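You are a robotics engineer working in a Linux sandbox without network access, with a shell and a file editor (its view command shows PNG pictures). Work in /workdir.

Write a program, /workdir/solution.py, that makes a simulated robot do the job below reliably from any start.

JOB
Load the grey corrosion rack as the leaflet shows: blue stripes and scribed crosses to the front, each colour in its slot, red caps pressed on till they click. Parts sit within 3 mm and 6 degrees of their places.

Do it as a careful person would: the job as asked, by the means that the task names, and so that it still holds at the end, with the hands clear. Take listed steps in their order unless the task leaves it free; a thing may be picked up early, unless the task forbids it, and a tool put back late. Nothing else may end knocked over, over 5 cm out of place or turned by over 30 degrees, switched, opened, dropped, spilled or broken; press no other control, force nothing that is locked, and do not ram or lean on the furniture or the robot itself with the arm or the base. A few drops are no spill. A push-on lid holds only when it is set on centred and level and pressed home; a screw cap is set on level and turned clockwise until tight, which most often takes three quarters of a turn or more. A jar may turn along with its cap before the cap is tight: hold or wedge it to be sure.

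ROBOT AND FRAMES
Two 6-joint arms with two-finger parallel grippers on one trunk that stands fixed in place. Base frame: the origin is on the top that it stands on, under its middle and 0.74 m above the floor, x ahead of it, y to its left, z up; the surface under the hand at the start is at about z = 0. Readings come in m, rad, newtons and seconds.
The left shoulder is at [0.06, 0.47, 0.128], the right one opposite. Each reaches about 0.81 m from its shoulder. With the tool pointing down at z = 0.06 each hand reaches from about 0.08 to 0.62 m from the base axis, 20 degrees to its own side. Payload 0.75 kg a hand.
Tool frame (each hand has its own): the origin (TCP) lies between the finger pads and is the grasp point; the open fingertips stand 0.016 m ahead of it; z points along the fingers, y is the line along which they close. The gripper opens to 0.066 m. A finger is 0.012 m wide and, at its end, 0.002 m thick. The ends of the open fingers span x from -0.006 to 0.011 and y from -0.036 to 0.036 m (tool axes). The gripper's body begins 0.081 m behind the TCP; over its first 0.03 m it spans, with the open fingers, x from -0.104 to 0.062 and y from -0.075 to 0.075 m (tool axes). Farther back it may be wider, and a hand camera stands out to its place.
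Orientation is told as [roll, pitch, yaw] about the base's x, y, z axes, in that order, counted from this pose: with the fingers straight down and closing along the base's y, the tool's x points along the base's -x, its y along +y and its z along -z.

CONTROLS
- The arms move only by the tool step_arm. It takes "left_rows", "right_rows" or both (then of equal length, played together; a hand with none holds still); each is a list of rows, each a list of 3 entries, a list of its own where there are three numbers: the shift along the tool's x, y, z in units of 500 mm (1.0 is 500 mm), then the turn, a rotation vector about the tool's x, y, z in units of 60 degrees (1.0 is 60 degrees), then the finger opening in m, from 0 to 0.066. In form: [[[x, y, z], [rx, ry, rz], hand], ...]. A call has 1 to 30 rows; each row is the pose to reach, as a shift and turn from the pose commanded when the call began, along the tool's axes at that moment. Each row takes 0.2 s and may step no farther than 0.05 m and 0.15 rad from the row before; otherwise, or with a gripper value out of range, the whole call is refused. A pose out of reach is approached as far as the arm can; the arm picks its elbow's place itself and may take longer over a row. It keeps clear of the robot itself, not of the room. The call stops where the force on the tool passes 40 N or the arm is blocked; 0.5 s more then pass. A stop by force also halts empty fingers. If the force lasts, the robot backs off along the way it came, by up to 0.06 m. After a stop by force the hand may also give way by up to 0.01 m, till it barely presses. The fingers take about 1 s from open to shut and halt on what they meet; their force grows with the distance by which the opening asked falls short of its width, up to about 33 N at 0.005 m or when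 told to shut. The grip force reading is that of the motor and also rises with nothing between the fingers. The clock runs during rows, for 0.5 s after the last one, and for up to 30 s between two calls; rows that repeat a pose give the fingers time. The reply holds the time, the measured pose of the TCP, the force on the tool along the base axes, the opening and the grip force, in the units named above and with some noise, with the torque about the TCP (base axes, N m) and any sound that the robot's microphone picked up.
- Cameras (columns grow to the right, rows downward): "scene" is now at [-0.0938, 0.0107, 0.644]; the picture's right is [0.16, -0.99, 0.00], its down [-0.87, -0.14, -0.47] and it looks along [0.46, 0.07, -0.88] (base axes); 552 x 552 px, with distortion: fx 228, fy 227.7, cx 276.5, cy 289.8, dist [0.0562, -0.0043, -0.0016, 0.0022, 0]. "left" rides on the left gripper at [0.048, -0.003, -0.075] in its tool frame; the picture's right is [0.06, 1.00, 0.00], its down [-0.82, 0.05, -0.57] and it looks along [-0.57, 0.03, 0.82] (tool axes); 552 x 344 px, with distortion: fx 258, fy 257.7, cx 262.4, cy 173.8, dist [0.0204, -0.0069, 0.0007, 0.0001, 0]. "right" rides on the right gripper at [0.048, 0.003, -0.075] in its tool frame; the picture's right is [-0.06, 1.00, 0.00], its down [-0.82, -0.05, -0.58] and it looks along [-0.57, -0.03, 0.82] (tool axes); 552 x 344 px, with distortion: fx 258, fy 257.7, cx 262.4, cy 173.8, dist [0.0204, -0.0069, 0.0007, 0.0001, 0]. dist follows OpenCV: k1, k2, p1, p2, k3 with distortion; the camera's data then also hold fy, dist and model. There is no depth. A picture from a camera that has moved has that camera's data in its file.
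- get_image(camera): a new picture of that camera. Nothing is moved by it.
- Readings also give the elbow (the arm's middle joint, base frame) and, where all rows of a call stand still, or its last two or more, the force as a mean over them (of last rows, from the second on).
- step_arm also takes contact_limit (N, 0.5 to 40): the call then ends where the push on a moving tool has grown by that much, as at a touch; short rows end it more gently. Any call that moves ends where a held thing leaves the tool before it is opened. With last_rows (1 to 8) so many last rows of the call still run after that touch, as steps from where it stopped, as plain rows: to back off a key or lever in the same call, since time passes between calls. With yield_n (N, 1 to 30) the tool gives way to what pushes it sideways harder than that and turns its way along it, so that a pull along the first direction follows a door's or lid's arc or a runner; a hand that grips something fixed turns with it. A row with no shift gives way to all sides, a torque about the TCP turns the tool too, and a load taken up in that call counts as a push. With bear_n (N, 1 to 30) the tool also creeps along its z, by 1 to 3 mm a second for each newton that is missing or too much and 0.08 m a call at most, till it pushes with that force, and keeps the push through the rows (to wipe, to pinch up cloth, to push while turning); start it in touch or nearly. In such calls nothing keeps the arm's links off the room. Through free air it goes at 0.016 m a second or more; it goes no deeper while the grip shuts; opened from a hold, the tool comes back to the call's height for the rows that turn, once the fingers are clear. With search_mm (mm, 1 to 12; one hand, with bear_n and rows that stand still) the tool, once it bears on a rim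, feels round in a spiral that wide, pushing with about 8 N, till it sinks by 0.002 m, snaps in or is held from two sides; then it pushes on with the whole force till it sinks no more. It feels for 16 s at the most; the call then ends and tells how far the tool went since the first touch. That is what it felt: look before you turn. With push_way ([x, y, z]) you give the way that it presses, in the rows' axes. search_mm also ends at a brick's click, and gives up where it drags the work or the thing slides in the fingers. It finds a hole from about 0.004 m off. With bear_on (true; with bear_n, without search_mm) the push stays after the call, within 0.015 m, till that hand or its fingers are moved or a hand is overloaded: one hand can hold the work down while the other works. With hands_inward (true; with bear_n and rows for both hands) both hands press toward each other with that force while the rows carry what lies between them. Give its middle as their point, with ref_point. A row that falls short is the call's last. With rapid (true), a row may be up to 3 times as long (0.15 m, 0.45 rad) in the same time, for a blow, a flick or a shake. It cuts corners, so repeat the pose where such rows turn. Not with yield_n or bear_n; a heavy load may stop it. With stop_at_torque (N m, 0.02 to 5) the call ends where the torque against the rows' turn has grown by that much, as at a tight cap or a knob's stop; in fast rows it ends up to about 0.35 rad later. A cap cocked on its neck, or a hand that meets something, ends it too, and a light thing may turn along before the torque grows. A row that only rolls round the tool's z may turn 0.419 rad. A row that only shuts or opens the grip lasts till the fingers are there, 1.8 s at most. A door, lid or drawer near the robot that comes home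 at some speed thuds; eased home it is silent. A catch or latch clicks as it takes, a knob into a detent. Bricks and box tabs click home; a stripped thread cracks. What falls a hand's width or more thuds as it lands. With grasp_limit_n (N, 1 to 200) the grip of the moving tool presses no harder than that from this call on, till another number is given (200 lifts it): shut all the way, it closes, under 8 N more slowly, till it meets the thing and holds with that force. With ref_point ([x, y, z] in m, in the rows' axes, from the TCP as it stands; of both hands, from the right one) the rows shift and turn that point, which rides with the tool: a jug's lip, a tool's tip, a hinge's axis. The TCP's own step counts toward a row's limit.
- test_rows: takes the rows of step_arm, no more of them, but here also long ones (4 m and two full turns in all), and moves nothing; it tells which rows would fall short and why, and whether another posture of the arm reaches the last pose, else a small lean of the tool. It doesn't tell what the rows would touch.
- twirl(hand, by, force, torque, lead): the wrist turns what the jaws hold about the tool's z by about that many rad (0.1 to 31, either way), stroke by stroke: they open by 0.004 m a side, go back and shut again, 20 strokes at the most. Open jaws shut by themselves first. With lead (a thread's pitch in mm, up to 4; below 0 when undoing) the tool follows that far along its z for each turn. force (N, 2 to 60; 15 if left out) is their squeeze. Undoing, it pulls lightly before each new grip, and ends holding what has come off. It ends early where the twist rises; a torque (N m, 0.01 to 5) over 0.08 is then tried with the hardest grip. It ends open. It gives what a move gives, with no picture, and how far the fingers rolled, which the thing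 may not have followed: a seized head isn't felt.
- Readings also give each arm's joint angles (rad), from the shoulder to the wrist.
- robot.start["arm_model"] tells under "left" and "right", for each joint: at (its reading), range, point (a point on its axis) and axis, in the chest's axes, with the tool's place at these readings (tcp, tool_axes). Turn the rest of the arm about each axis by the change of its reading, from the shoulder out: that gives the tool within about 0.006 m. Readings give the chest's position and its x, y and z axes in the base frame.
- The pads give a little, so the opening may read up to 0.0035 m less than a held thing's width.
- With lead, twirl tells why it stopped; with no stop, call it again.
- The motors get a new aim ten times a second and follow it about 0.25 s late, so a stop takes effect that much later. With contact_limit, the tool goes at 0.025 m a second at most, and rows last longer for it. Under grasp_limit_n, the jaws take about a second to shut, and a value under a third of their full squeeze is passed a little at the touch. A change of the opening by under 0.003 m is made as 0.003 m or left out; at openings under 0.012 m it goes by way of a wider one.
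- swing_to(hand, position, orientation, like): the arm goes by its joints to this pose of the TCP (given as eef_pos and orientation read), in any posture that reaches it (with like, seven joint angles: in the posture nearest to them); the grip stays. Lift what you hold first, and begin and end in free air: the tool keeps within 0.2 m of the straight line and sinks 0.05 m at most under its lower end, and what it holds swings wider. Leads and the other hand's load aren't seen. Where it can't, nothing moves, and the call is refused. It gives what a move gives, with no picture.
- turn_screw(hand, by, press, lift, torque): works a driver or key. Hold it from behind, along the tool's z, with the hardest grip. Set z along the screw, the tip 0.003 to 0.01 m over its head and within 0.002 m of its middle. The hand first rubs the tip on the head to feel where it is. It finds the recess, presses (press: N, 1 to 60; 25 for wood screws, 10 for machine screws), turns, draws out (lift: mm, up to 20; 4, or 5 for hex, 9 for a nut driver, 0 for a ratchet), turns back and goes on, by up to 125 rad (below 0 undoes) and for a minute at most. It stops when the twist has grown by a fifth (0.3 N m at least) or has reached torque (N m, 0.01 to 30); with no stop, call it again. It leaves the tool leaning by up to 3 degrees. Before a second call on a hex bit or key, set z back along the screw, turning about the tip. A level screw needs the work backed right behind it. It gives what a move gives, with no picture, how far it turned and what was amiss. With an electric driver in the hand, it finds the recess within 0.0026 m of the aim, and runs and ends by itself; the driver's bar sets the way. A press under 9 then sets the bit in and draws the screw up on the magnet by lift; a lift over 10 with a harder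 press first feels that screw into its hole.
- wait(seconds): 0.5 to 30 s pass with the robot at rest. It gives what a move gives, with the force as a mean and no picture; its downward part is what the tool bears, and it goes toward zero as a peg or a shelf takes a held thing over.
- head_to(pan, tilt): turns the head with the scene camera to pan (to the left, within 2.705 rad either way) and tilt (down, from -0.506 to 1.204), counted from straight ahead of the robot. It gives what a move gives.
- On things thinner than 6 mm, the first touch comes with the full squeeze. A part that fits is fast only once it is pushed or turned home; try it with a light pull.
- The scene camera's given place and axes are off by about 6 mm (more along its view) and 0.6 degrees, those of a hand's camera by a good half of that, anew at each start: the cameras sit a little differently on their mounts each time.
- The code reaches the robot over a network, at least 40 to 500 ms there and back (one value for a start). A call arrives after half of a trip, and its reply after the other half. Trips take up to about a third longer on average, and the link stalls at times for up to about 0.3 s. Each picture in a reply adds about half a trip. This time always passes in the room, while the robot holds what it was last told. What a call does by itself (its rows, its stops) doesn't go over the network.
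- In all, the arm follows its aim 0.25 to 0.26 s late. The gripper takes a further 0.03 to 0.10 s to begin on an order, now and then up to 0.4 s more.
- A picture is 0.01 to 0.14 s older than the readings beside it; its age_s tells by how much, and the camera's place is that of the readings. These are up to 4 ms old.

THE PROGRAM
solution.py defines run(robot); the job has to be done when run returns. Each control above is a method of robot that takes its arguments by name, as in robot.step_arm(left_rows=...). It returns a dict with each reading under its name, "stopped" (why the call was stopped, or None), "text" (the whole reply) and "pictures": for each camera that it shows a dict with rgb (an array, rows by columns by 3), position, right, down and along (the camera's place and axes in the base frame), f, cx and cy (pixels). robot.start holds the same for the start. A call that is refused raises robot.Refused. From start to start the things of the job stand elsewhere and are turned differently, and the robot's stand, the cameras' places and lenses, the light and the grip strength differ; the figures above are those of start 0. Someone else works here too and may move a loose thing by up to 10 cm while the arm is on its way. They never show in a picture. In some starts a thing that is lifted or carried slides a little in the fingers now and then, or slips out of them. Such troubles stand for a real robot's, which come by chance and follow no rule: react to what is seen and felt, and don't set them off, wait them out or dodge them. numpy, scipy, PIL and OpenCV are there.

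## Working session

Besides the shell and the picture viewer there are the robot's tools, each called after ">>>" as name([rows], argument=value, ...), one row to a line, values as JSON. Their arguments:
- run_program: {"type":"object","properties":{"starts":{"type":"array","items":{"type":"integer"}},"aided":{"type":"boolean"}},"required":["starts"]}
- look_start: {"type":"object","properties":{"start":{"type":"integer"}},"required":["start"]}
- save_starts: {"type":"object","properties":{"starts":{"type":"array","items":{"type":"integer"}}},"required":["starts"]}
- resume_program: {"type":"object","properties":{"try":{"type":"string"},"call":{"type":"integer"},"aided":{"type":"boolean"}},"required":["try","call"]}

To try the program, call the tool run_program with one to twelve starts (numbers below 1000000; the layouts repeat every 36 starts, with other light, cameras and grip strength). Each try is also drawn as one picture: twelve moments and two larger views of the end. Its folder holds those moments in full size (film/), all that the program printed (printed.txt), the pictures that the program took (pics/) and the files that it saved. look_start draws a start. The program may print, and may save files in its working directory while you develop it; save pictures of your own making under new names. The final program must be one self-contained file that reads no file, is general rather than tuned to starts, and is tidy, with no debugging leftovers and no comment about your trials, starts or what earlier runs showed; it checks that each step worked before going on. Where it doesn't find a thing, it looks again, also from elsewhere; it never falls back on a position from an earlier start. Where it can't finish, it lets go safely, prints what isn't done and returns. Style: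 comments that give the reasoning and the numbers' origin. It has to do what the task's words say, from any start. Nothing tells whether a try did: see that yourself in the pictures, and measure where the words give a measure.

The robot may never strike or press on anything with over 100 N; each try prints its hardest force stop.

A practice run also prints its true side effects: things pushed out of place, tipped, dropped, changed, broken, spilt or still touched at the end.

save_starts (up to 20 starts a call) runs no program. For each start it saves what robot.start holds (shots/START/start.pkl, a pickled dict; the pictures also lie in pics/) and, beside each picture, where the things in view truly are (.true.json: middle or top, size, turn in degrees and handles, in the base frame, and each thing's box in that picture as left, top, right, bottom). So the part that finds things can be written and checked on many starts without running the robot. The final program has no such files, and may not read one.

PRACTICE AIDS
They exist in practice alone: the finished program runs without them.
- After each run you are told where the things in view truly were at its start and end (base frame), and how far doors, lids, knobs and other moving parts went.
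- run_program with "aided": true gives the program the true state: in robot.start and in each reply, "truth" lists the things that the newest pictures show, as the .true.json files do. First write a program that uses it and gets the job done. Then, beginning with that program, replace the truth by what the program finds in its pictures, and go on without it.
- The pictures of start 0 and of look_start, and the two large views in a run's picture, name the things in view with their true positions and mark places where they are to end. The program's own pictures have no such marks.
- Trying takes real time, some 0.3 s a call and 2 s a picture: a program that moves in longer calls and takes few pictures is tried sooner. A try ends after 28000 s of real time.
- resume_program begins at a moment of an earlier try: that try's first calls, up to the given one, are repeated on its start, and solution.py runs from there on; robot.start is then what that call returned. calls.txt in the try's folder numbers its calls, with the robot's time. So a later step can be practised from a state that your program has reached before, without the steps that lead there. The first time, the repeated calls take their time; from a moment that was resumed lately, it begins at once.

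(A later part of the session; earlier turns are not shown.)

```bash
cd /workdir && cat src/p6*
```

```text
from p5_find import *


# ----------------------------------------------------------------------------------------------
# Planning: grasps, postures and ways that keep clear of everything
# ----------------------------------------------------------------------------------------------

# Least room kept round the fingers and round the rest of the arm in slow, straight moves, and
# round everything on the way between places. The arm follows a straight line to about 1.5 mm.
FINGER_ROOM, BODY_ROOM, TRAVEL_ROOM = 1.5 * MM, 4 * MM, 18 * MM
APPROACH = 0.06         # the open hand comes and goes this far along its own axis
HOVER = 0.022           # a part is measured this far above the mouth of its seat
CEILING = 0.36          # high enough to carry anything over the loaded rack
CAMERA = np.array([0.048, 0, -0.0745])
SIGHT = np.array([-np.sin(20 * DEG), 0, np.cos(20 * DEG)])     # the fingers hide least this way

SHOVE_GAP = 0.014       # the fingertips come down this far beside a thing that they are to push

# A comfortable plan costs 0 to 4. One that is not easy is compared with going by way of another
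# seat, an awkward one also with setting the part down in between; the second move is a detour.
EASY, AWKWARD, HARDEST, DETOUR = 5.0, 10.0, 18.0, 3.0

# A way to hold a kind: its width there, the squeeze (N), the points of it that may lie between the
# pads (y, z), how far beyond the TCP, the room on each side of it for the open fingers, the hand's
# slant against its axis, the headings of that slant and the hand's spins (degrees), and a cost.
# Earlier choices are preferred.
Grip = namedtuple("Grip", "width force points depths plays slants headings spins cost",
                  defaults=[range(0, 91, 15), [0], [0, 180], 0.0])
GRIPS = {
    ROD: [Grip(12, 25, [(0, 64), (0, 52)], [4, 12], [9, 4])],
    CAP: [Grip(15, 16, [(0, 11), (0, 6)], [7, 10, 13], [7, 3.5]),
          Grip(20, 12, [(0, 10)], [11, 13], [6, 3], [90], spins=[90, -90], cost=4)],       # by its ends
    TUBE: [Grip(24, 20, [(0, 80), (0, 60)], [4, 8], [9, 4])],
    FUNNEL: [Grip(54, 12, [(0, 67)], [2, 9], [6], range(0, 76, 15)),
             Grip(8, 15, [(0, 23)], [9, 12], [8, 4], [75, 90, 105], cost=4)],              # by its spout
    BAR: [Grip(31, 33, [(0, 13), (30, 13), (-30, 13)], [6, 10, 13], [9, 4], [0, 10, 20, 30, 40, 48], [90, -90])],
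    PANEL: [Grip(2, 33, [(0, 62), (12, 62), (-12, 62)], [4, 10], [13, 7], range(0, 51, 10), [90, -90]),
            Grip(50, 25, [(0, 62), (0, 52)], [12], [7, 4], [90, 75, 60], [0, 180], cost=5)],   # by its edges
}
# Masses (kg), from how far the arm sinks under them; the other parts are too light to matter.
MASS = {ROD: 0.03, TUBE: 0.02, BAR: 0.17, PANEL: 0.02}

Grasp = namedtuple("Grasp", "cost local opening grip")      # local: the thing in the tool frame
Station = namedtuple("Station", "cost q place")             # where the fingers close or open
Plan = namedtuple("Plan", "cost arm thing grasp pick seat put")


class Room:
    """The things as obstacles, as they stand at this moment. Their heights are not in doubt."""

    def __init__(self, things, floor=0.0):
        self.things, self.floor = things, floor
        self.backs = [inv(thing.T) for thing in things]
        corners = [apply(thing.T, thing.shape.corners) for thing in things]
        self.low = np.array([c.min(0) - thing.doubt for c, thing in zip(corners, things)])
        self.high = np.array([c.max(0) + thing.doubt * (1 - UP) for c, thing in zip(corners, things)])

    def gap(self, points, most):
        """The least distance of the points from anything, if under `most`."""
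        least = min(most, points[:, 2].min() - self.floor)
        low, high = self.low - most, self.high + most
        for k in np.flatnonzero(((low < points.max(0)) & (high > points.min(0))).all(1)):
            near, thing = points[((points > low[k]) & (points < high[k])).all(1)], self.things[k]
            if len(near):
                beside = thing.shape.distance(apply(self.backs[k], near)) - thing.doubt
                least = min(least, np.maximum(beside, near[:, 2] - self.high[k, 2]).min())
        return least

    def spare(self, arm, q, opening, most, held=None):
        """How much more than the least room the arm has at q; below 0 if too little."""
        parts = arm_parts(arm, q, opening)[:4]
        if held:
            parts.append((held.kind, parts[2][1] @ held.local))
        for (kind, T), room in zip(parts, (FINGER_ROOM, FINGER_ROOM, BODY_ROOM, BODY_ROOM, 0)):
            most = self.gap(apply(T, kind.skin), most + room) - room
            if most < 0:
                break
        return most

    def free(self, arm, q):
        return self.spare(arm, q, arm.gap, TRAVEL_ROOM, arm.held) > TRAVEL_ROOM - 1e-6

    def allows(self, arm, a, b):
        """Is the straight way in joint space free? It is tried about every 4 cm."""
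        count = int(np.abs(b - a) @ (0.6, 0.6, 0.45, 0.2, 0.25, 0.15) / 0.04) + 3
        return all(self.free(arm, q) for q in np.linspace(a, b, count)[1:-1])

    def hidden(self, points, eye):
        return np.any([thing.shape.hides(apply(back, points), apply(back, eye))
                       for thing, back in zip(self.things, self.backs)], 0)


def strain(q):
    """Cost of a posture: a stretched or folded elbow and a straight wrist make fine moves hard."""
    if q[2] < 0.55 or abs(q[4]) < 0.2:
        return np.inf
    over = np.array([(1.0 - q[2]) / 0.3, (q[2] - 2.6) / 0.15, (0.45 - abs(q[4])) / 0.15,
                     (q[4] - 2.0) / 0.15]).clip(0)
    return over @ over + 0.15 * q[3] ** 2 + 0.05 * q[5] ** 2 + 1.0 * (q[4] < 0)


def step_up(arm, q, drift=(0, 0, 0)):
    """The posture one rung above q, drawn in where the arm would be stretched, or None."""
    T = shifted(arm.true_pose(q), UP * 0.025 + drift)
    wrist = apply(T, (0, 0, -WRIST_TO_TCP)) - shoulder(arm.hand)
    beyond = np.hypot(*wrist[:2]) - np.sqrt(max(0.592 ** 2 - wrist[2] ** 2, 0))
    T = shifted(T, -np.clip(beyond, 0, 0.03) * unit(wrist * (1, 1, 0)))
    return next((n for n in arm.solutions(T, 0.03) if np.abs(n - q).max() < 0.5 and abs(n[4]) > 0.12), None)


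def ladder(arm, q, room=None):
    """Postures that lead up from q, edging away from what is in the way. They may start in a
    tight place, but do not make it tighter."""
    spare = lambda n: room.spare(arm, n, arm.gap, TRAVEL_ROOM, arm.held) if room else TRAVEL_ROOM
    rungs, spares = [q], [spare(q)]
    while arm.true_pose(rungs[-1])[2, 3] < CEILING:
        options = []
        for drift in [np.zeros(3)] + [rot_z(a * DEG)[:, 0] * 0.02 for a in range(0, 360, 45)]:
            n = step_up(arm, rungs[-1], drift)
            if n is not None:
                options.append((min(spare(n), spare((n + rungs[-1]) / 2) + 4 * MM) - 0.1 * np.linalg.norm(drift), n))
                if not drift.any() and options[0][0] >= min(TRAVEL_ROOM - 1e-6, spares[-1] - 0.5 * MM):
                    break
        if not options or max(o[0] for o in options) < min(spares[0], 2 * MM) - 3 * MM:
            break
        rungs.append(max(options, key=lambda option: option[0])[1])
        spares.append(spare(rungs[-1]))
    return rungs


def crossing(arm, start, goal, room):
    """Postures that lead up from the start, across as low as is free, and down to the goal. An
    empty hand crosses above the loose parts if it can, in case one of them has been moved."""
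    ladders = [ladder(arm, q, room) for q in (start, goal)]
    above = copy(room)
    for above.floor in [room.floor] if arm.held else [max(room.floor, 0.07), room.floor]:
        ends = [[rungs[:k + 1] for k, q in enumerate(rungs) if above.free(arm, q)] for rungs in ladders]
        for up, down in sorted(product(*ends), key=lambda pair: len(pair[0]) + len(pair[1])):
            if above.allows(arm, up[-1], down[-1]):
                return up[1:] + down[::-1]
    return None


def escapes(arm, room):
    """Short straight moves that give a hand in a tight place more room, as postures."""
    now = room.spare(arm, arm.q, arm.gap, TRAVEL_ROOM, arm.held)
    for way in (-arm.T[:3, 2], unit(UP - arm.T[:3, 2]), UP, unit(shoulder(arm.hand) + UP * 0.3 - arm.T[:3, 3])):
        path = [arm.q]
        for distance in (0.01, 0.02, 0.035, 0.05, 0.07):
            path += [q for q in arm.solutions(shifted(arm.T, way * distance), 0.03)
                     if np.abs(q - path[-1]).max() < 0.5][:1]
        spare = [room.spare(arm, q, arm.gap, TRAVEL_ROOM, arm.held) for q in path[1:]]
        if len(spare) == 5 and min(spare) > min(now, 0) - 1 * MM and spare[-1] > now:
            yield path[1:]


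def route(arm, goal, room):
    """A free way to the goal; if need be, the hand turns at a place high before its shoulder."""
    corners = crossing(arm, arm.q, goal, room)
    for turn in (0.4, -0.2, 0.9):
        if corners is None:
            way = -turn * SIDE[arm.hand]
            via = arm.solutions(tool_pose(apply(at(*shoulder(arm.hand), way), (0.3, 0, 0.22)), way, 0.6))[0]
            first = crossing(arm, arm.q, np.r_[via[:5], arm.q[5]], room)
            second = first and crossing(arm, np.r_[via[:5], goal[5]], goal, room)
            if second and room.allows(arm, first[-1], np.r_[via[:5], goal[5]]):
                corners = first + [np.r_[via[:5], goal[5]]] + second
    return corners


def blind(points):
    """Which points (tool frame) are outside the hand camera's picture or behind the open fingers."""
    x, y, z = (points - CAMERA).T
    down, aside = np.arctan2(-x, z), np.arctan2(np.abs(y), np.hypot(x, z))
    return (down < 3 * DEG) | (aside > 42 * DEG) | (down > 22 * DEG) & (aside > 15 * DEG)


def viewpoints(arm, point, distances, tilts, spins=(0,)):
    """Postures from which the hand's camera looks at the point, each with the camera's place."""
    ahead = heading(point - shoulder(arm.hand))
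    for distance, tilt, turn, spin in product(distances, tilts, range(-180, 180, 30), spins):
        R = tool_pose(point, ahead + turn * DEG, tilt * DEG, spin * DEG)[:3, :3]
        eye = point - distance * R @ SIGHT
        for q in arm.solutions(pose(R, eye - R @ CAMERA)):
            if strain(q) < 2 and q[4] > 0 and abs(q[3]) < 1.6:
                yield q, eye


def grasps(thing):
    """All ways to hold the thing, with a cost for slant and for the later choices."""
    found = []
    for grip in GRIPS[thing.kind]:
        numbered = map(enumerate, (grip.points, grip.depths, grip.plays))
        for ((a, (y, z)), (b, depth), (c, play)), slant, spin in product(product(*numbered), grip.slants, grip.spins):
            cost = grip.cost + ((slant - grip.slants[0]) / 40) ** 2 + 0.4 * (spin * slant > 0)
            for way in grip.headings[:1 + (slant > 0)]:
                tool = tool_pose((0, y * MM, z * MM), way * DEG, slant * DEG, spin * DEG)
                local = at(PAD_MIDDLE_X, 0, depth * MM) @ inv(tool)
                if thing.shape.distance(apply(inv(local), HAND.skin)).min() > BODY_ROOM:
                    found.append(Grasp(cost + 1.5 * (a > 0) + 0.4 * b + c, local, (grip.width + 2 * play) * MM, grip))
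    return sorted(found, key=lambda grasp: grasp.cost)


def turns(kind, base, place):
    """The place, with a round thing turned in all ways that leave the fingers closing level."""
    if not kind.turned:
        return [place]
    upright = abs((base @ place.local)[2, 2]) > 0.9
    return [place._replace(local=place.local @ at(yaw=a * DEG)) for a in range(0, 360, 15 if upright else 180)]


def way_out(T, depth):
    """The direction in which a thing at T comes free."""
    return T[:3, 2] if depth else UP


def stations(arm, grasp, base, places):
    found, back = [], inv(grasp.local)
    for place in places:
        tool = base @ place.local @ back
        if tool[2, 2] < 0.1:
            found += [Station(strain(q) + place.cost, q, place) for q in arm.solutions(tool)]
    return sorted((s for s in found if s.cost < np.inf), key=lambda s: s.cost)


def tightness(arm, grasp, base, station, room):
    """Cost for the lack of room at a station and on the straight ways into and out of it."""
    T = base @ station.place.local
    tool, spare = T @ inv(grasp.local), 8 * MM
    out = way_out(T, station.place.depth) * (station.place.depth + HOVER)
    for step, shares in ((-APPROACH * tool[:3, 2], (0, 0.15, 0.35, 0.65, 1)), (out, (0.3, 0.65, 1))):
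        q = station.q
        for share in shares:
            found = [n for n in arm.solutions(shifted(tool, share * step), 0.05)
                     if np.abs(n - q).max() < 0.6 and n[2] > 0.45 and abs(n[4]) > 0.15]
            if not found:
                return np.inf
            q = found[0]
            spare = room.spare(arm, q, grasp.opening, spare)
            if spare < 0:
                return np.inf
    return 2.5 * (1 - spare / (8 * MM)) ** 2


def shoves(arms, thing, obstacles):
    """Ways to push a loose thing to where a hand can take it: arm, posture beside it, and step."""
    others = [t for t in obstacles if t is not thing]
    room, skin = Room(others), apply(thing.T, thing.kind.skin) + UP * 5 * MM
    for length, way in product((0.03, 0.06), [rot_z(a * DEG)[:, 0] for a in range(0, 360, 30)]):
        if min(room.gap(skin + way * s, 2 * MM) for s in np.linspace(0.005, length, 5)) < min(room.gap(skin, 2 * MM), 1.9 * MM):
            continue
        behind = thing.middle - way * np.arange(0, 0.2, MM)[:, None]
        tip = behind[np.argmax(thing.shape.distance(apply(inv(thing.T), behind)) > SHOVE_GAP)]
        tip[2], step, options = skin[:, 2].min() + 2 * MM, way * (length + SHOVE_GAP), []
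        for arm, tilt in product(arms, range(0, 50, 8)):
            tool = tool_pose(tip, heading(tip - shoulder(arm.hand)), tilt * DEG) @ at(-PAD_MIDDLE_X, 0, -FINGERTIP_Z)
            path = [tool @ at(z=-APPROACH), tool, shifted(tool, step / 2), shifted(tool, step)]
            path = [q for T in path for q in arm.solutions(T)[:1] if strain(q) < np.inf]
            if len(path) == 4 and min(room.spare(arm, q, 0.0, MM) for q in path) > 0:
                options.append((strain(path[1]) + (tilt / 20) ** 2, arm, path[1], step))
        if options and Moves(arms, Thing(thing.kind, shifted(thing.T, way * length)), others).can_take(EASY):
            yield min(options, key=lambda option: option[0])


class Moves:
    """Plans for moving one thing. What is found out for a grasp at one seat serves for all plans."""

    def __init__(self, arms, thing, obstacles):
        self.thing, self.room = thing, Room([t for t in obstacles if t is not thing])
        self.here = Seat(thing.kind, thing, STANDING, thing.seat.home.depth / MM if thing.seat else 0)
        self.choices = list(product(grasps(thing), arms))
        self.in_hand = [(arm.grasp._replace(cost=0.0, local=thing.local), arm) for arm in arms if arm.held is thing]
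        self.reached, self.best = {}, {}

    def reach(self, grasp, arm, seat, taking):
        """The postures for taking the thing from the seat or putting it there, room apart."""
        key = id(grasp), arm, seat, taking
        if key not in self.reached:
            base = seat.pose(STANDING)
            places = [p for place in ([seat.home] if taking else seat.entries) for p in turns(seat.kind, base, place)]
            self.reached[key] = stations(arm, grasp, base, places)
        return self.reached[key]

    def station(self, grasp, arm, seat, taking):
        """The cheapest of these postures with the room counted in, or None."""
        key = id(grasp), arm, seat, taking
        if key not in self.best:
            best = Station(HARDEST, None, None)
            for station in self.reach(grasp, arm, seat, taking):
                if station.cost < best.cost:
                    cost = station.cost + tightness(arm, grasp, seat.pose(STANDING), station, self.room)
                    best = station._replace(cost=cost) if cost < best.cost else best
            self.best[key] = best if best.place else None
        return self.best[key]

    def can_take(self, limit=np.inf):
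        found = (self.station(*choice, self.here, True) for choice in self.choices)
        return bool(self.in_hand) or any(station and station.cost < limit for station in found)

    def plan(self, seat, limit, source=None):
        """The cheapest way under `limit` to bring the thing to the seat, or None. It is taken from
        the seat `source` if that is given, else from where it is, which may be in a hand."""
        held, best = self.in_hand and not source, None
        ends = [(seat, False)] if held else [(seat, False), (source, True)] if source else [(self.here, True), (seat, False)]
        for grasp, arm in self.in_hand if held else self.choices:
            cost = grasp.cost + 4.0 * sum(a is arm and s is seat and np.allclose(local, grasp.local, atol=0.05)
                                          for a, local, s in self.thing.failures)
            if cost >= limit or not all(self.reach(grasp, arm, *end) for end in ends):
                continue
            if cost + sum(self.reach(grasp, arm, *end)[0].cost for end in ends) < limit and all(
                    self.station(grasp, arm, *end) for end in ends):
                chosen = {end[1]: self.station(grasp, arm, *end) for end in ends}
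                cost += sum(station.cost for station in chosen.values())
                if cost < limit:
                    best, limit = Plan(cost, arm, self.thing, grasp, chosen.get(True), seat, chosen[False]), cost
        return best
```

```bash
cd /workdir && cat tpa.sh; cat tp.py; cat q.py; cat src/p9*
```

```text
#!/bin/bash
cp core.py v/core_tp.py; for k in "$@"; do echo $k; done | CORE=v/core_tp.py xargs -P2 -I{} sh -c 'timeout 280 python tp.py {} || echo {} TIMEOUT' 2>&1
"""Offline planning test on saved start pictures with an ideal arm (no close looks)."""
from dev import *
C=load_core(os.environ.get('CORE','core.py'))
class Fake:
    n=0;clock=0
    class Refused(Exception): pass
    def __init__(s,k):
        s.start=pickle.load(open(f'shots/{k}/start.pkl','rb')); s.pic=s.start; s.swings=0; s.rows=0
        if os.path.exists(f'runs/008_start{k}/scene.pkl'): s.pic=pickle.load(open(f'runs/008_start{k}/scene.pkl','rb'))
    def get_image(s,camera): return s.pic
def ideal(arm,q): arm.q=q; arm.T=arm.true_pose(q); arm.aim=q
def swing(arm,q): arm.robot.swings+=1; ideal(arm,q)
def follow(arm,p,**k): arm.robot.rows+=len(p); ideal(arm,p[-1])
C.Arm.anchor=swing; C.Arm.follow=follow
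def fingers(arm,o,**k): arm.gap=o if o else (G['k'].width-.7)*1e-3
C.Arm.fingers=fingers; C.Arm.relax=lambda a:None
J=C.Job; J.look_again=lambda *a:True; J.update=lambda *a:None; J.measure_held=lambda *a:False; J.verify=lambda *a:None; J.press=lambda *a:None
co=J.carry_out
def carry(j,p):
    G['k']=p.grasp.grip; G['log'].append(f'{p.thing.kind.name[:1]}{p.arm.hand[0].upper()}{p.cost:.0f}'+('*' if not p.put.place.depth else '^' if p.seat in j.sources else ''))
    if V: print(describe(C,p))
    co(j,p)
J.carry_out=carry
sh=J.shove
def shove(j,t,arm,q,step): G['log'].append(f'SHOVE{(step*1e3).round()}'); G['k']=C.GRIPS[C.PANEL][0]; sh(j,t,arm,q,step)
J.shove=shove
tr=J.travel
def travel(j,arm,goal):
    try: tr(j,arm,goal)
    except C.Trouble:
        if V:
            room=j.room(arm)
            for q0 in (arm.q,goal):
                L=C.ladder(arm,q0); print('  NOWAY',q0,arm.true_pose(q0)[:3,3]*1e3,[(round(arm.true_pose(q)[2,3]*1e3),round(room.spare(arm,q,arm.gap,.03,arm.held)*1e3)) for q in L])
        raise
J.travel=travel
V='-v' in sys.argv
def inspect(j,t): t.doubt=.001; return True
J.inspect=inspect; J.stereo=lambda *a:(None,None); J.press=lambda j,c:setattr(c,'clicked',True); J.view=lambda *a:None
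C.ATTEMPTS=5; C.print=lambda s:G['log'].append(f'[{s[17:]}]'); J.review=lambda j:None
for k in [int(a) for a in sys.argv[1:] if a[0]!='-']:
    r=Fake(k); j=load(C,f'v/lay/{k}.pkl',r); t=time.process_time(); G['log']=[]; j.floor=0; j.lost=[]
    for a in j.arms: ideal(a,a.solutions(C.tool_pose((0.25, 0.55 * C.SIDE[a.hand], 0.28)))[0]); a.anchored=True
    for a in j.arms: a.trim=np.zeros((2,6))
    for t_ in j.things: t_.askew=False; t_.doubt=.001 if t_.kind is not C.LEAFLET else .008
    j.sources+=[C.socket(C.FUNNEL,j.tray,xy,C.TRAY_TOP,35) for xy in C.TRAY_FUNNELS]
    for s in j.sources:
        if s.kind is C.PANEL: s.entries.append(s.home._replace(local=s.home.local@C.at(yaw=np.pi)))
    for p,c in zip(j.all(C.PANEL),'black black yellow yellow red red green green'.split()): p.colour=c
    try: j.load()
    except Exception as e: G['log'].append(repr(e)); V and traceback.print_exc()
    L=G['log']; print(k,*[x for i,x in enumerate(L) if x[0]!='[' or x not in L[:i]],f'cpu {time.process_time()-t:.0f}',flush=True)
import sys
from rp import *
run,ck=sys.argv[1],int(sys.argv[2])
j,a=load(C,f'runs/{run}/ck{ck:04d}.pkl',Replay(f'runs/{run}',ck))
for t in j.things: print(t,(t.middle*1e3).round(),f'yaw {np.degrees(C.yaw_of(t.T)):.0f} doubt {t.doubt*1e3:.1f}')
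bar=[t for t in j.all(C.BAR) if not t.seat][0]
pts=C.apply(bar.T,bar.kind.skin)
for o in j.obstacles():
    if o is not bar:
        d=o.shape.distance(C.apply(C.inv(o.T),pts)).min()
        if d<0.06: print('near',o,round(d*1e3,1))
m=C.Moves(j.arms,bar,j.obstacles())
for g,arm in m.choices:
    r=m.reach(g,arm,m.here,True)
    if r:
        s=m.station(g,arm,m.here,True)
        if s: print(arm.hand,round(g.cost,1),round(s.cost,1))
print(m.can_take())
for d in (5,3,1.3):
    for o in j.things: o.doubt=min(o.doubt,d*1e-3)
    m=C.Moves(j.arms,bar,j.obstacles())
    p=m.plan(a[0],C.HARDEST)
    print(d,m.can_take(),p and describe(C,p))
from p8_job import *


# ----------------------------------------------------------------------------------------------
# The job
# ----------------------------------------------------------------------------------------------

# The leaflet's steps 7 and 8, from the left as the robot sees it.
ROWS = {"rear": ("yellow", "green", "black", "red"), "front": ("black", "red", "yellow", "green")}
ATTEMPTS = 10           # moves and mishaps for one seat before it is given up


class Job(Fitter):
    def __init__(self, robot):
        super().__init__(robot)
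        self.seats, self.attempts = {}, Counter()


    def carries(self, thing):
        return any(other.carrier is thing for other in self.things)

    def done(self, seat):
        thing = self.occupant(seat)
        return (bool(thing) and thing.colour == seat.colour and not thing.askew
                and (thing.clicked or thing.kind is not CAP))

    def steps(self):
        """The leaflet's steps with their seats, as far as these are there yet. A step begins at the
        seat farthest from the parts, so that the nearer ones can serve as relays."""
        def kept(carrier, name, make):
            return self.seats.setdefault((carrier, name), make)

        def far_first(seats, supply):
            return sorted(seats, key=lambda seat: -np.linalg.norm(seat.pose()[:2, 3] - supply.middle[:2]))

        def on(seats, make):
            return [kept(thing, "top", make(thing)) for thing in map(self.occupant, seats) if thing]

        rack = self.rack
        rods = far_first(kept(rack, "rods", [socket(ROD, rack, xy, RACK_TOP, 48.7) for xy in ROD_SEATS]), self.tray)
        tubes = far_first(kept(rack, "tubes", [socket(TUBE, rack, xy, RACK_TOP, 50.8) for xy in TUBE_SEATS]), self.tray)
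        bars = kept(rack, "bars", [socket(BAR, rack, (x, 0), RACK_TOP, 51.8) for x in (REAR_BAR_X, FRONT_BAR_X)])
        steps = {"rods": rods, "caps": on(rods, cap_seat), "tubes": tubes,
                 "funnels": on(tubes, funnel_seat), "bars": bars}
        for (row, colours), bar in zip(ROWS.items(), map(self.occupant, bars)):
            slots = kept(bar, row, [slot(bar, *place) for place in zip(SLOT_Y, colours)]) if bar else []
            steps[f"panels of the {row} row"] = far_first(slots, self.stand)
        return steps

    def all_seats(self):
        return [seat for step in self.steps().values() for seat in step]

    # ---- deciding ----------------------------------------------------------------------------

    def spots(self, thing):
        """Free places on the rack and the table where the thing can rest, the nearest first."""
        kind, room = thing.kind, Room([t for t in self.obstacles() if t is not thing], -1.0)
        rests = kind.rests[kind is ROD:] if kind is not PANEL else []
        found = []
        for x, y in product(np.arange(0.16, 0.55, 0.04), np.arange(-0.4, 0.41, 0.04)):
            carrier, level = support(self.things, np.array([x, y, 0]))
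            for rest, yaw in product(rests, range(0, 360, 45)):
                if yaw == 0 or not kind.turned or rest[2, 2] < 0.9:
                    T = at(x, y, level, yaw * DEG) @ at(*-apply(rest, kind.shape.middle)[:2]) @ rest
                    if room.gap(apply(T, kind.skin) + UP * 0.02 * bool(carrier), 0.015) > 0.014 and (
                            not carrier or support(self.things, T[:3, 3] + (T[:3, 3] - (x, y, 0)))[0] is carrier):
                        cost = np.hypot(*(self.rack.middle - (x, y, 0))[:2]) + 0.3 * np.hypot(*(thing.middle - (x, y, 0))[:2])
                        found.append((cost + 0.1 * (rest[2, 2] < 0.9), Seat(kind, carrier, inv(carrier.T) @ T if carrier else T, 0)))
        # Mixing the order a little gives a wide choice of places and turns among the first ones.
        costs = [cost for cost, _ in found] + np.random.default_rng(0).uniform(0, 0.25, len(found))
        return [found[k][1] for k in np.argsort(costs)[:200]]

    def relays(self, thing, later=(), loose=True):
        """Places where the thing can wait for another grasp or the other hand."""
        yield from (seat for seat in (*later, *self.sources) if seat.kind is thing.kind and not self.occupant(seat))
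        yield from self.spots(thing) if loose else []

    def choose(self, seat, earlier, later):
        """The next move towards filling the seat."""
        free = [t for t in self.all(seat.kind) if t.seat not in earlier and not self.carries(t)]
        if seat.kind in (CAP, FUNNEL):
            # Pulled off again, a cap or a funnel takes its rod or tube along.
            free, later = [t for t in free if t.seat not in later], []
        free = [t for t in free if t.colour in (seat.colour, "panel")]
        free = [t for t in free if t.seat is seat] or [t for t in free if not t.astray] or free
        for thing in [self.rack] + [self.stand] * (seat.kind in (BAR, PANEL)) + free:
            if thing.doubt > 2 * MM and not isinstance(thing.carrier, Arm) and not self.inspect(thing):
                self.lose(thing)
                raise Trouble(f"the {thing} is not where it was")
        free = [t for t in free if t.colour == seat.colour]
        held = [arm.held for arm in self.arms if arm.held]
        options = [Moves(self.arms, thing, self.obstacles()) for thing in held or free if thing in free]
        best, limit = None, HARDEST
        for moves in options:
            undoing = DETOUR * (moves.thing.seat in later and self.done(moves.thing.seat))
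            plan = moves.plan(seat, limit - undoing)
            if plan:
                best, limit = plan, plan.cost + undoing
        for moves in options if limit > EASY else ():
            patience = 30       # how many more places are tried once one has been found to work
            for relay in self.relays(moves.thing, later, limit > AWKWARD) if moves.can_take() else ():
                first = moves.plan(relay, limit - DETOUR)
                second = first and moves.plan(seat, limit - DETOUR - first.cost, relay)
                if second:
                    best, limit = first, first.cost + second.cost + DETOUR
                patience -= bool(best)
                if limit < EASY + DETOUR and best.seat is not seat or not patience:
                    break
        if held:
            return best or self.plan_aside(held[0], later)
        return best or self.plan_clearing(free)

    def plan_aside(self, thing, later=(), away_from=None):
        """A move that gets the thing out of the hand, or out of the way of another; or None."""
        moves, relays = Moves(self.arms, thing, self.obstacles()), list(self.relays(thing, later))
        if away_from:
            relays = [relay for relay in relays if relay.carrier is not self.rack
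                      and np.linalg.norm(relay.pose()[:2, 3] - away_from.middle[:2]) > 0.11]
        plans = (moves.plan(relay, limit) for limit in (EASY, AWKWARD, HARDEST) for relay in relays)
        return next(filter(None, plans), None) if moves.can_take() else None

    def plan_clearing(self, things):
        """A move that takes away a part which keeps the hands from one of these things; or None."""
        loose = [t for t in self.things if t.kind in GRIPS and (not t.seat or t.seat in self.sources)]
        for thing in things:
            for other in sorted(loose, key=lambda t: np.linalg.norm(t.middle - thing.middle)):
                if other is not thing and np.linalg.norm(other.middle - thing.middle) < other.shape.radius + 0.12:
                    rest = [t for t in self.obstacles() if t is not other]
                    plan = Moves(self.arms, thing, rest).can_take() and self.plan_aside(other, away_from=thing)
                    if plan:
                        return plan
        return None

    # ---- doing -------------------------------------------------------------------------------

    def advance(self, seat, earlier, later):
        thing = self.occupant(seat)
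        if thing and thing.kind is CAP and not thing.askew:
            return self.press(thing)
        if thing and thing.colour != seat.colour and not any(arm.held for arm in self.arms):
            plan = self.plan_aside(thing)
        else:
            plan = self.choose(seat, earlier, later)
        if not plan:
            return self.loosen(seat)
        try:
            self.carry_out(plan)
        except Trouble:
            plan.thing.failures.append((plan.arm, plan.grasp.local, plan.seat))
            raise

    def loosen(self, seat):
        """No hand can take any part for this seat, so push a loose one to where a hand can."""
        loose = [t for t in self.all(seat.kind) if t.colour == seat.colour and not t.seat and not t.astray]
        for thing in [] if any(arm.held for arm in self.arms) else loose:
            options = list(shoves(self.arms, thing, self.obstacles()))
            if options:
                return self.shove(thing, *min(options, key=lambda option: option[0] + 30 * np.linalg.norm(option[3]))[1:])
        raise Trouble(f"no hand can bring a {seat.kind.name} to its seat")

    def recover(self):
        """After a mishap: take stock of the hands, and find whatever has gone astray."""
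        for arm in self.arms:
            if not arm.anchored:
                arm.anchor(arm.q)
            thing = arm.held
            if thing:
                arm.fingers(0.0)
                if arm.gap < 0.5 * MM:
                    self.drop(thing)
                    arm.held, arm.load = None, 0.0
        if self.lost:
            self.relocate()

    def review(self):
        """Look over the rack from both sides, in case something was knocked after it went in."""
        corners = apply(self.rack.T, np.array(list(product((-0.08, 0.08), (-0.12, 0.12), [0.09]))))
        self.park()
        for arm in self.arms:
            self.face(arm, corners, (0.3, 0.36), 45, [yaw_of(self.rack.T) - 0.5 * SIDE[arm.hand]])
        views = self.views(self.arms)
        self.tie(views, self.rack)
        # A part that carries others is hidden by them, but is in its place if they are.
        for thing in map(self.occupant, filter(self.done, self.all_seats())):
            if not self.carries(thing):
                self.verify(thing, views)

    def load(self):
        """Work at the first seat that is not done yet, till none is left and a last look agrees."""
        mishap = bool(self.lost)
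        while True:
            seats = self.all_seats()
            pending = [seat for seat in seats if not self.done(seat) and self.attempts[seat] < ATTEMPTS]
            seat = pending[0] if pending else None
            self.attempts[seat] += 1
            if self.attempts[seat] > ATTEMPTS:
                raise Trouble("the last look over the rack did not succeed")
            try:
                if mishap:
                    self.recover()
                    mishap = False
                elif seat:
                    k = seats.index(seat)
                    self.advance(seat, seats[:k], [s for s in seats[k + 1:] if s.kind is seat.kind])
                else:
                    return self.review()
            except Trouble as trouble:
                print(f"Trying again, as {trouble}.")
                mishap = True

    def begin(self):
        """Survey the bench; if that fails, once more with the head held otherwise."""
        for tilt in (1.0, 1.1, 0.9):
            try:
                return self.survey(tilt)
            except Trouble as trouble:
                print(f"Looking again, as {trouble}.")
        raise Trouble("the bench could not be surveyed")

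    def set_down(self, arm):
        """Lower the held thing, just as it hangs, onto the nearest free spot of the table."""
        thing, room = arm.held, self.room(arm)
        lowest = min(apply(thing.T, thing.shape.corners)[:, 2].min(), arm.T[2, 3] - 0.02)
        for x, y in sorted(product(np.arange(-0.3, 0.31, 0.05), repeat=2), key=np.linalg.norm):
            T = shifted(arm.T, (x, y, 1 * MM - lowest))
            for q in arm.solutions(shifted(T, UP * 0.025)):
                if on_table(T[:3, 3]) and room.free(arm, q) and route(arm, q, room):
                    self.travel(arm, q)
                    arm.line(T, 5 * MM)
                    return self.let_go(arm, Seat(thing.kind, None, thing.T, 0), Place(thing.T, 0.0))
        raise Trouble(f"there is no free spot for the {thing}")

    def leave(self):
        """Put down whatever is still held, and take the hands away."""
        for arm in self.arms:
            for attempt in range(3):
                try:
                    if not arm.anchored:
                        arm.anchor(arm.q)
                    if arm.held:
                        plan = attempt == 0 and self.plan_aside(arm.held)
                        self.carry_out(plan) if plan else self.set_down(arm)
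                    self.park(arm)
                    break
                except Trouble as trouble:
                    print(f"While leaving, {trouble}.")

    def report(self):
        if not self.things or not self.sources:
            return print("Not done: the whole job.")
        undone = [name for name, seats in self.steps().items() if len(seats) < 2 or not all(map(self.done, seats))]
        print("Not done: " + ", ".join(undone) + "." if undone else "The rack is loaded.")


def run(robot):
    job = Job(robot)
    try:
        job.begin()
        job.load()
    except Trouble as trouble:
        print(f"Giving up, as {trouble}.")
    job.leave()
    job.report()
```

```bash
cd /workdir && cat src/p8*
```

```text
from p7_bench import *


# ----------------------------------------------------------------------------------------------
# Handling one part
# ----------------------------------------------------------------------------------------------

def feet(thing):
    """The points of a held thing that have to meet their place, in the tool frame."""
    half = {BAR: PEG_Y, PANEL: 25}.get(thing.kind, 0) * MM
    return apply(thing.local, [(0, half, 0), (0, -half, 0)])


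class Fitter(Bench):

    # ---- taking ------------------------------------------------------------------------------

    def pick(self, plan):
        arm, thing, grasp, station = plan.arm, plan.thing, plan.grasp, plan.pick
        tool = lambda: thing.T @ station.place.local @ inv(grasp.local)
        back, planned = at(z=-APPROACH), tool()
        arm.fingers(grasp.opening)
        self.travel(arm, arm.solve(tool() @ back, station.q))
        view = self.view(arm)
        self.update(view)
        if not self.look_again(view, thing):
            self.lose(thing)
            raise Trouble(f"the {thing} is not where it was")
        if exceeds(difference(planned, tool()), 6, 15):
            raise Trouble(f"the {thing} lies otherwise than it seemed")
        arm.line(tool() @ at(z=-0.03), step=0.02, rest=False)
        arm.settle(tool(), [(0, 0, 0.008)], 1.0 * MM, 1.8 * MM)
        if thing.kind is PANEL and not thing.seat:
            # A panel that lies flat is only 2 mm high, so the fingertips have to rest on the top.
            arm.line(shifted(tool(), -UP * 6 * MM), 2 * MM)
        arm.fingers(0.0, grasp_limit_n=grasp.grip.force)
        if not arm.grips(grasp.grip.width * MM):
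            found = arm.gap
            arm.fingers(grasp.opening)
            arm.line(arm.T @ back)
            self.lose(thing)
            raise Trouble(f"the fingers closed to {found / MM:.0f} mm on the {thing}")
        # The pads centre the thing between them and turn it flat against them.
        local = inv(arm.T) @ thing.T @ station.place.local
        off = difference(STANDING, local @ inv(grasp.local)) * (1, 0, 1, 0, 1, 0)
        out = way_out(thing.T, station.place.depth) * (station.place.depth + HOVER)
        thing.put(arm.T @ nudged(STANDING, off) @ grasp.local, arm)
        arm.held, arm.grasp, arm.load, arm.tied = thing, grasp, MASS.get(thing.kind, 0.0), STANDING
        arm.line(shifted(arm.T, out), step=0.008, rest=False)

    def look_again(self, view, thing):
        """Measure a thing just before it is taken."""
        if thing.kind is PANEL and thing.seat:
            self.confirm([view], self.stand if thing.carrier is self.stand else self.rack, 6 * MM)
            return self.in_seat([view], thing) > FOUND
        if thing.kind is CAP and not thing.seat:
            recognise(view, thing, self.things, view.project(thing.middle)[0], 10 * MM)
        if not self.confirm([view], thing, 10 * MM):
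            return False
        fit([view], [thing], self.things, at(*thing.middle), spread((3, 3, 0.7), (0.3, 0.3, 5)), (2, 1.5))
        return True

    def in_seat(self, views, thing):
        """Measure how a seated thing stands, within the play that its seat leaves it."""
        shift, turn = {BAR: (0.4, 0.15), PANEL: (1.0, (0.7, 2, 0.7))}.get(thing.kind, (0.4, (1, 1, 0.01)))
        home = thing.T
        return fit(views, [thing], self.things, home @ at(z=thing.seat.home.depth / 2), spread(shift, turn), expected=home)[0]

    # ---- putting -----------------------------------------------------------------------------

    def tie(self, views, base):
        """Correct the cameras on this thing, or on what carries it; returns the first one's change."""
        own = views[0].T
        while base and base.carrier:
            base = base.carrier
        if base:
            if not (self.confirm(views, base, 0) or self.confirm(views, base, 0.03)):
                self.lose(base)
                raise Trouble(f"the {base} is not where it was")
            for view in views:
                self.align(view, base, spread(0.7, 0.15))
        return views[0].T @ inv(own)

    def stereo(self, arm, seat):
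        """Pictures from the working hand and the watching one."""
        views = self.views([arm, self.other(arm)])
        return views, self.tie(views, seat.carrier)

    def measure_held(self, arm, seat, way=()):
        """Find the seat and the held thing anew. The thing may have slid or swung between the pads,
        or been pushed back by one of these steps, but that has to show clearly. Returns whether it has."""
        views, correction = self.stereo(arm, seat)
        carrier = seat.carrier
        if carrier and carrier.kind in (ROD, TUBE) and self.in_seat(views, carrier) < FOUND - 0.2:
            if max(showing(view, carrier, self.things) for view in views) == 1:
                self.verify(carrier, views)
        thing, frame, guesses = arm.held, correction @ arm.T, []
        expected = frame @ inv(arm.tied) @ thing.local
        for step in (np.zeros(3), *way):
            thing.T = shifted(expected, step)
            guesses += sweep(views, thing, self.things, frame @ at(PAD_MIDDLE_X, 0, 8 * MM))
        results = [(FOUND - 0.1, False, expected)]
        for thing.T in [expected] + guesses:
            share = fit(views, [thing], self.things, frame, spread((3, 0.6, 3), (0.7, 4, 0.7)), expected=expected)[0]
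            moved = exceeds(difference(expected, thing.T), 4, 5)
            results.append((share - 0.08 * moved, moved, thing.T))
        _, moved, thing.T = max(results, key=lambda result: result[0])
        arm.tied = inv(arm.T) @ frame
        return moved

    def slot_entry(self, arm, T):
        """A slot is only 2 mm longer than a panel. So the panel is canted and dips one corner in,
        well inside the slot's end, then slides till that corner bears on the end; levelled from
        there, the other corner cannot miss. T: the panel's pose with its foot in the slot's mouth.
        Returns the tool's poses on this way, if there is room for them."""
        room, local, ways = Room(self.obstacles()), arm.held.local, []
        for end in (1, -1):
            corner = at(y=end * 25 * MM)
            poses = [T @ at(0, -end * inward * MM, height * MM) @ corner @ pose(rot_x(-end * 6 * DEG))
                     @ inv(corner) @ inv(local) for inward, height in ((3, 5.5), (3, -3), (-2.5, -5.5))]
            found = [q for tool in poses[1:] for q in arm.solutions(tool, 0.05) if np.abs(q - arm.q).max() < 0.7]
            if len(found) == 2 and strain(found[1]) < np.inf:
                spare = min(room.spare(arm, q, arm.gap, 5 * MM) for q in found)
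                ways += [(strain(found[1]) - spare / (2 * MM), poses)] * bool(spare > 0)
        return min(ways, key=lambda way: way[0], default=(0, []))[1]

    def insert(self, arm, seat, place):
        """Lower the held thing into the seat. Whether it went in shows in how far it sank."""
        thing, depth = arm.held, place.depth

        def goal(height, aside=(0, 0, 0)):
            T = seat.pose(place.local)
            return shifted(T, way_out(T, depth) * height + aside) @ inv(thing.local)

        def height():
            T = seat.pose(place.local)
            return (thing.T[:3, 3] - T[:3, 3]) @ way_out(T, depth)

        planned = goal(0)
        tolerance = {FUNNEL: 1.2, CAP: 0.5}.get(thing.kind, 0.7) * MM if depth else 2 * MM
        # Aiming 9 mm into the mouth presses with about 10 N if the thing sits on the rim instead.
        probe = max(depth - 9 * MM, -2 * MM)
        entered = depth - 3.8 * MM if depth else 3 * MM
        back = way_out(seat.pose(place.local), depth)
        pushed = [back * step for step in np.arange(depth, 10 * MM, -18 * MM)]
        asides = [(0, 0), (0, 0), (0, 1), (0, -1), (1, 0), (-1, 0)]
        for aside in np.c_[asides, np.zeros(len(asides))] * 1.3 * MM:
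            self.measure_held(arm, seat)
            if exceeds(difference(planned, goal(0)), 8, 7):
                raise Trouble(f"the {thing} has slid in the fingers")
            middle, gap = feet(thing).mean(0), arm.gap
            entry = self.slot_entry(arm, goal(depth, aside) @ thing.local) if thing.kind is PANEL else []
            above, *dips = entry or [goal(depth + 5.5 * MM, aside)]
            arm.settle(above, feet(thing), tolerance, 2.5 * MM)
            for T in dips:
                arm.line(T, 3 * MM, middle)
            arm.line(goal(probe, aside), 3 * MM, middle)
            if height() < entered and abs(arm.gap - gap) < 1.5 * MM:
                if probe > 0:
                    arm.line(goal(0, aside), 5 * MM, middle)
                # A thing that sat on the rim may have been pushed up between the pads instead.
                if height() < max(3 * MM, 0.25 * depth) and (
                        not self.measure_held(arm, seat, pushed)
                        or not exceeds(difference(seat.pose(place.local), thing.T), 3.5, 10)):
                    return
            arm.line(shifted(arm.T, back * (depth + 10 * MM - min(height(), depth))), 5 * MM)
        raise Trouble(f"the {thing} does not go into its seat")

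    def let_go(self, arm, seat, place):
        thing = arm.held
        arm.relax()
        arm.fingers(arm.grasp.opening)
        arm.held, arm.load = None, 0.0
        if place.depth:
            thing.put(seat.pose(place.local if seat in self.sources else None), seat.carrier, seat)
        else:
            thing.put(seat.pose(place.local), seat.carrier)
        thing.doubt = 0.5 * MM if place.depth else 3 * MM
        arm.line(arm.T @ at(z=-APPROACH), rest=False)

    def watch(self, arm, points, busy, ways):
        """The other hand looks on from the side, which the working hand's camera cannot do."""
        other = self.other(arm)
        if self.face(other, points, (0.25, 0.31), 35, ways, busy, stay=1.5):
            return True
        self.park(other)
        return False

    def carry_out(self, plan):
        arm, thing, seat, place = plan.arm, plan.thing, plan.seat, plan.put.place
        T = seat.pose(place.local)
        # To be seen: the seat's mouth, and the lower half of the part as it hovers above that.
        mouth = shifted(T, way_out(T, place.depth) * place.depth)
        width, height = thing.shape.corners[:, 1].max(), HOVER + thing.shape.middle[2]
        sights = apply(mouth, list(product((-0.01, 0.01), (-width, width), (0.008, HOVER, height))))
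        busy = [q for station in (plan.pick, plan.put) if station for q in ladder(arm, station.q)[::-3]]
        across = heading(arm.true_pose(plan.put.q)[:3, 1])
        ways = [heading(T[:3, 0])] if thing.kind is PANEL else [across, across + np.pi]
        watching = self.watch(arm, sights, busy + [plan.put.q], ways)
        if plan.pick:
            self.pick(plan)
        if place.depth:
            thing.haunts[seat] = place.local if seat in self.sources else seat.home.local
        T = seat.pose(place.local)
        hover = shifted(T, way_out(T, place.depth) * (place.depth + HOVER)) @ inv(thing.local)
        self.travel(arm, arm.solve(hover, plan.put.q))
        if not watching:
            self.watch(arm, sights, [plan.put.q], ways)
        arm.clicked = False
        self.insert(arm, seat, place)
        released = thing.T
        self.let_go(arm, seat, place)
        released, thing.clicked = inv(thing.T) @ released, arm.clicked
        if place.depth:
            self.verify(thing, self.stereo(arm, seat)[0], released)

    def sits(self, views, thing, guesses):
        """Measure a thing in its seat, starting from each of these poses relative to its home.
        Returns the share of edges found, and whether it is askew."""
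        home, results = thing.T, []
        turn = {BAR: (1, 0.5, 1), PANEL: (3, 4, 2)}.get(thing.kind, (4, 4, 0.01))
        for guess in guesses:
            thing.T = start = home @ guess
            share = fit(views, [thing], self.things, start @ at(z=thing.seat.home.depth), spread(2.5, turn))[0]
            if thing.kind in VIVID and max(coverage(view, thing, self.things) for view in views) < 0.25:
                share = 0.0
            T, thing.T = thing.T, home
            results.append((share - 0.08 * thing.off_home(T), thing.off_home(T)))
        return max(results)

    def verify(self, thing, views, released=STANDING):
        """See that a thing is home in its seat. In doubt, look again from other sides, and make
        out from all these pictures how it lies."""
        closer, seen = self.close_views(thing), []
        while views[0]:
            share, askew = self.sits(views, thing, [STANDING, released])
            if share > FOUND + 0.05 and not askew:
                return
            views = [next(closer, None)]
            if views[0]:
                self.tie(views, thing.carrier)
                seen += views
        if seen and max(showing(view, thing, self.things) for view in seen) > 0.7:
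            seat, thing.last_seen = thing.seat, thing.middle
            thing.haunts[seat] = thing.local
            if self.make_out(seen, thing, thing.middle) < FOUND - 0.1:
                thing.put(NOWHERE)
                self.drop(thing)
            if thing.seat is not seat or thing.askew:
                raise Trouble(f"the {thing} is not home in its seat")

    # ---- pressing a cap home -----------------------------------------------------------------

    def press(self, cap):
        """Push on the cap with the shut fingertips till it clicks. The hand slants along its own
        arm's plane, since the wrist gives way sideways far more than in that plane."""
        top = lambda: apply(cap.T, (0, 0, 21 * MM))
        options = []
        for arm, tilt in product(self.arms, range(0, 60, 5)):
            R = tool_pose(top(), heading(top() - shoulder(arm.hand)), tilt * DEG)[:3, :3]
            tip = np.array([PAD_MIDDLE_X + min(tilt, 5) * MM, 0, FINGERTIP_Z])
            options += [(strain(q) + (tilt / 20) ** 2, arm, R, tip, q)
                        for q in arm.solutions(pose(R, top() + UP * HOVER - R @ tip))]
        if not options:
            raise Trouble("no hand reaches the cap")
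        _, arm, R, tip, q = min(options, key=lambda option: option[0])
        sights = top() + np.array(list(product((-0.012, 0.012), (-0.012, 0.012), (-0.02, 0))))
        self.watch(arm, sights, ladder(arm, q)[::-3] + [q], heading(R[:, 1]) + np.array([0, np.pi]))
        self.travel(arm, q)
        self.in_seat(self.stereo(arm, cap.seat)[0], cap.carrier)
        arm.fingers(0.0, grasp_limit_n=200)
        arm.settle(pose(R, top() + UP * 4 * MM - R @ tip), [tip], 1.0 * MM, 2.5 * MM)
        arm.line(pose(R, top() - UP * 2 * MM - R @ tip), 3 * MM, tip)
        # The springs of the joints give the force: their aims lead by torque over stiffness.
        touch, spot, arm.clicked = arm.q, apply(arm.T, tip), False
        J = jacobian(arm.hand, touch)
        J[:3] += np.cross(J[3:].T, R @ tip).T
        rest, drift, last = touch - arm.lag(touch)[0], np.zeros(6), arm.aim
        for force in (10, 16, 22, 27, 32):
            aim = rest + J[:3].T @ (-force * UP) / STIFFNESS - drift
            arm.send(list(np.linspace(last, aim, 4)[1:]))
            cap.clicked = arm.clicked
            if cap.clicked:
                break
            drift += np.linalg.lstsq(J, np.r_[(apply(arm.T, tip) - spot) * (1, 1, 0), vector_of(arm.T[:3, :3] @ R.T)], rcond=None)[0]
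            last = aim
        arm.send(list(np.linspace(arm.aim, rest, 4)[1:]))
        arm.line(shifted(arm.T, UP * HOVER), rest=False)
        cap.clicked = arm.clicked
        if not cap.clicked:
            raise Trouble("the cap did not click")

    # ---- shoving a part to where it can be taken ---------------------------------------------

    def shove(self, thing, arm, q, step):
        """Lower the shut fingertips beside the thing and sweep them along this step."""
        start = arm.true_pose(q)
        arm.fingers(0.0, grasp_limit_n=200)
        self.travel(arm, arm.solve(start @ at(z=-APPROACH), q))
        arm.line(start @ at(z=-0.02), step=0.02, rest=False)
        arm.settle(start, [(0, 0, FINGERTIP_Z)], 1.5 * MM, 1.5 * MM)
        arm.line(shifted(start, step), 4 * MM)
        arm.line(shifted(arm.T, -6 * MM * unit(step)) @ at(z=-APPROACH), rest=False)
        thing.T, thing.doubt = shifted(thing.T, step - SHOVE_GAP * unit(step)), 1.5 * SCENE_DOUBT
```

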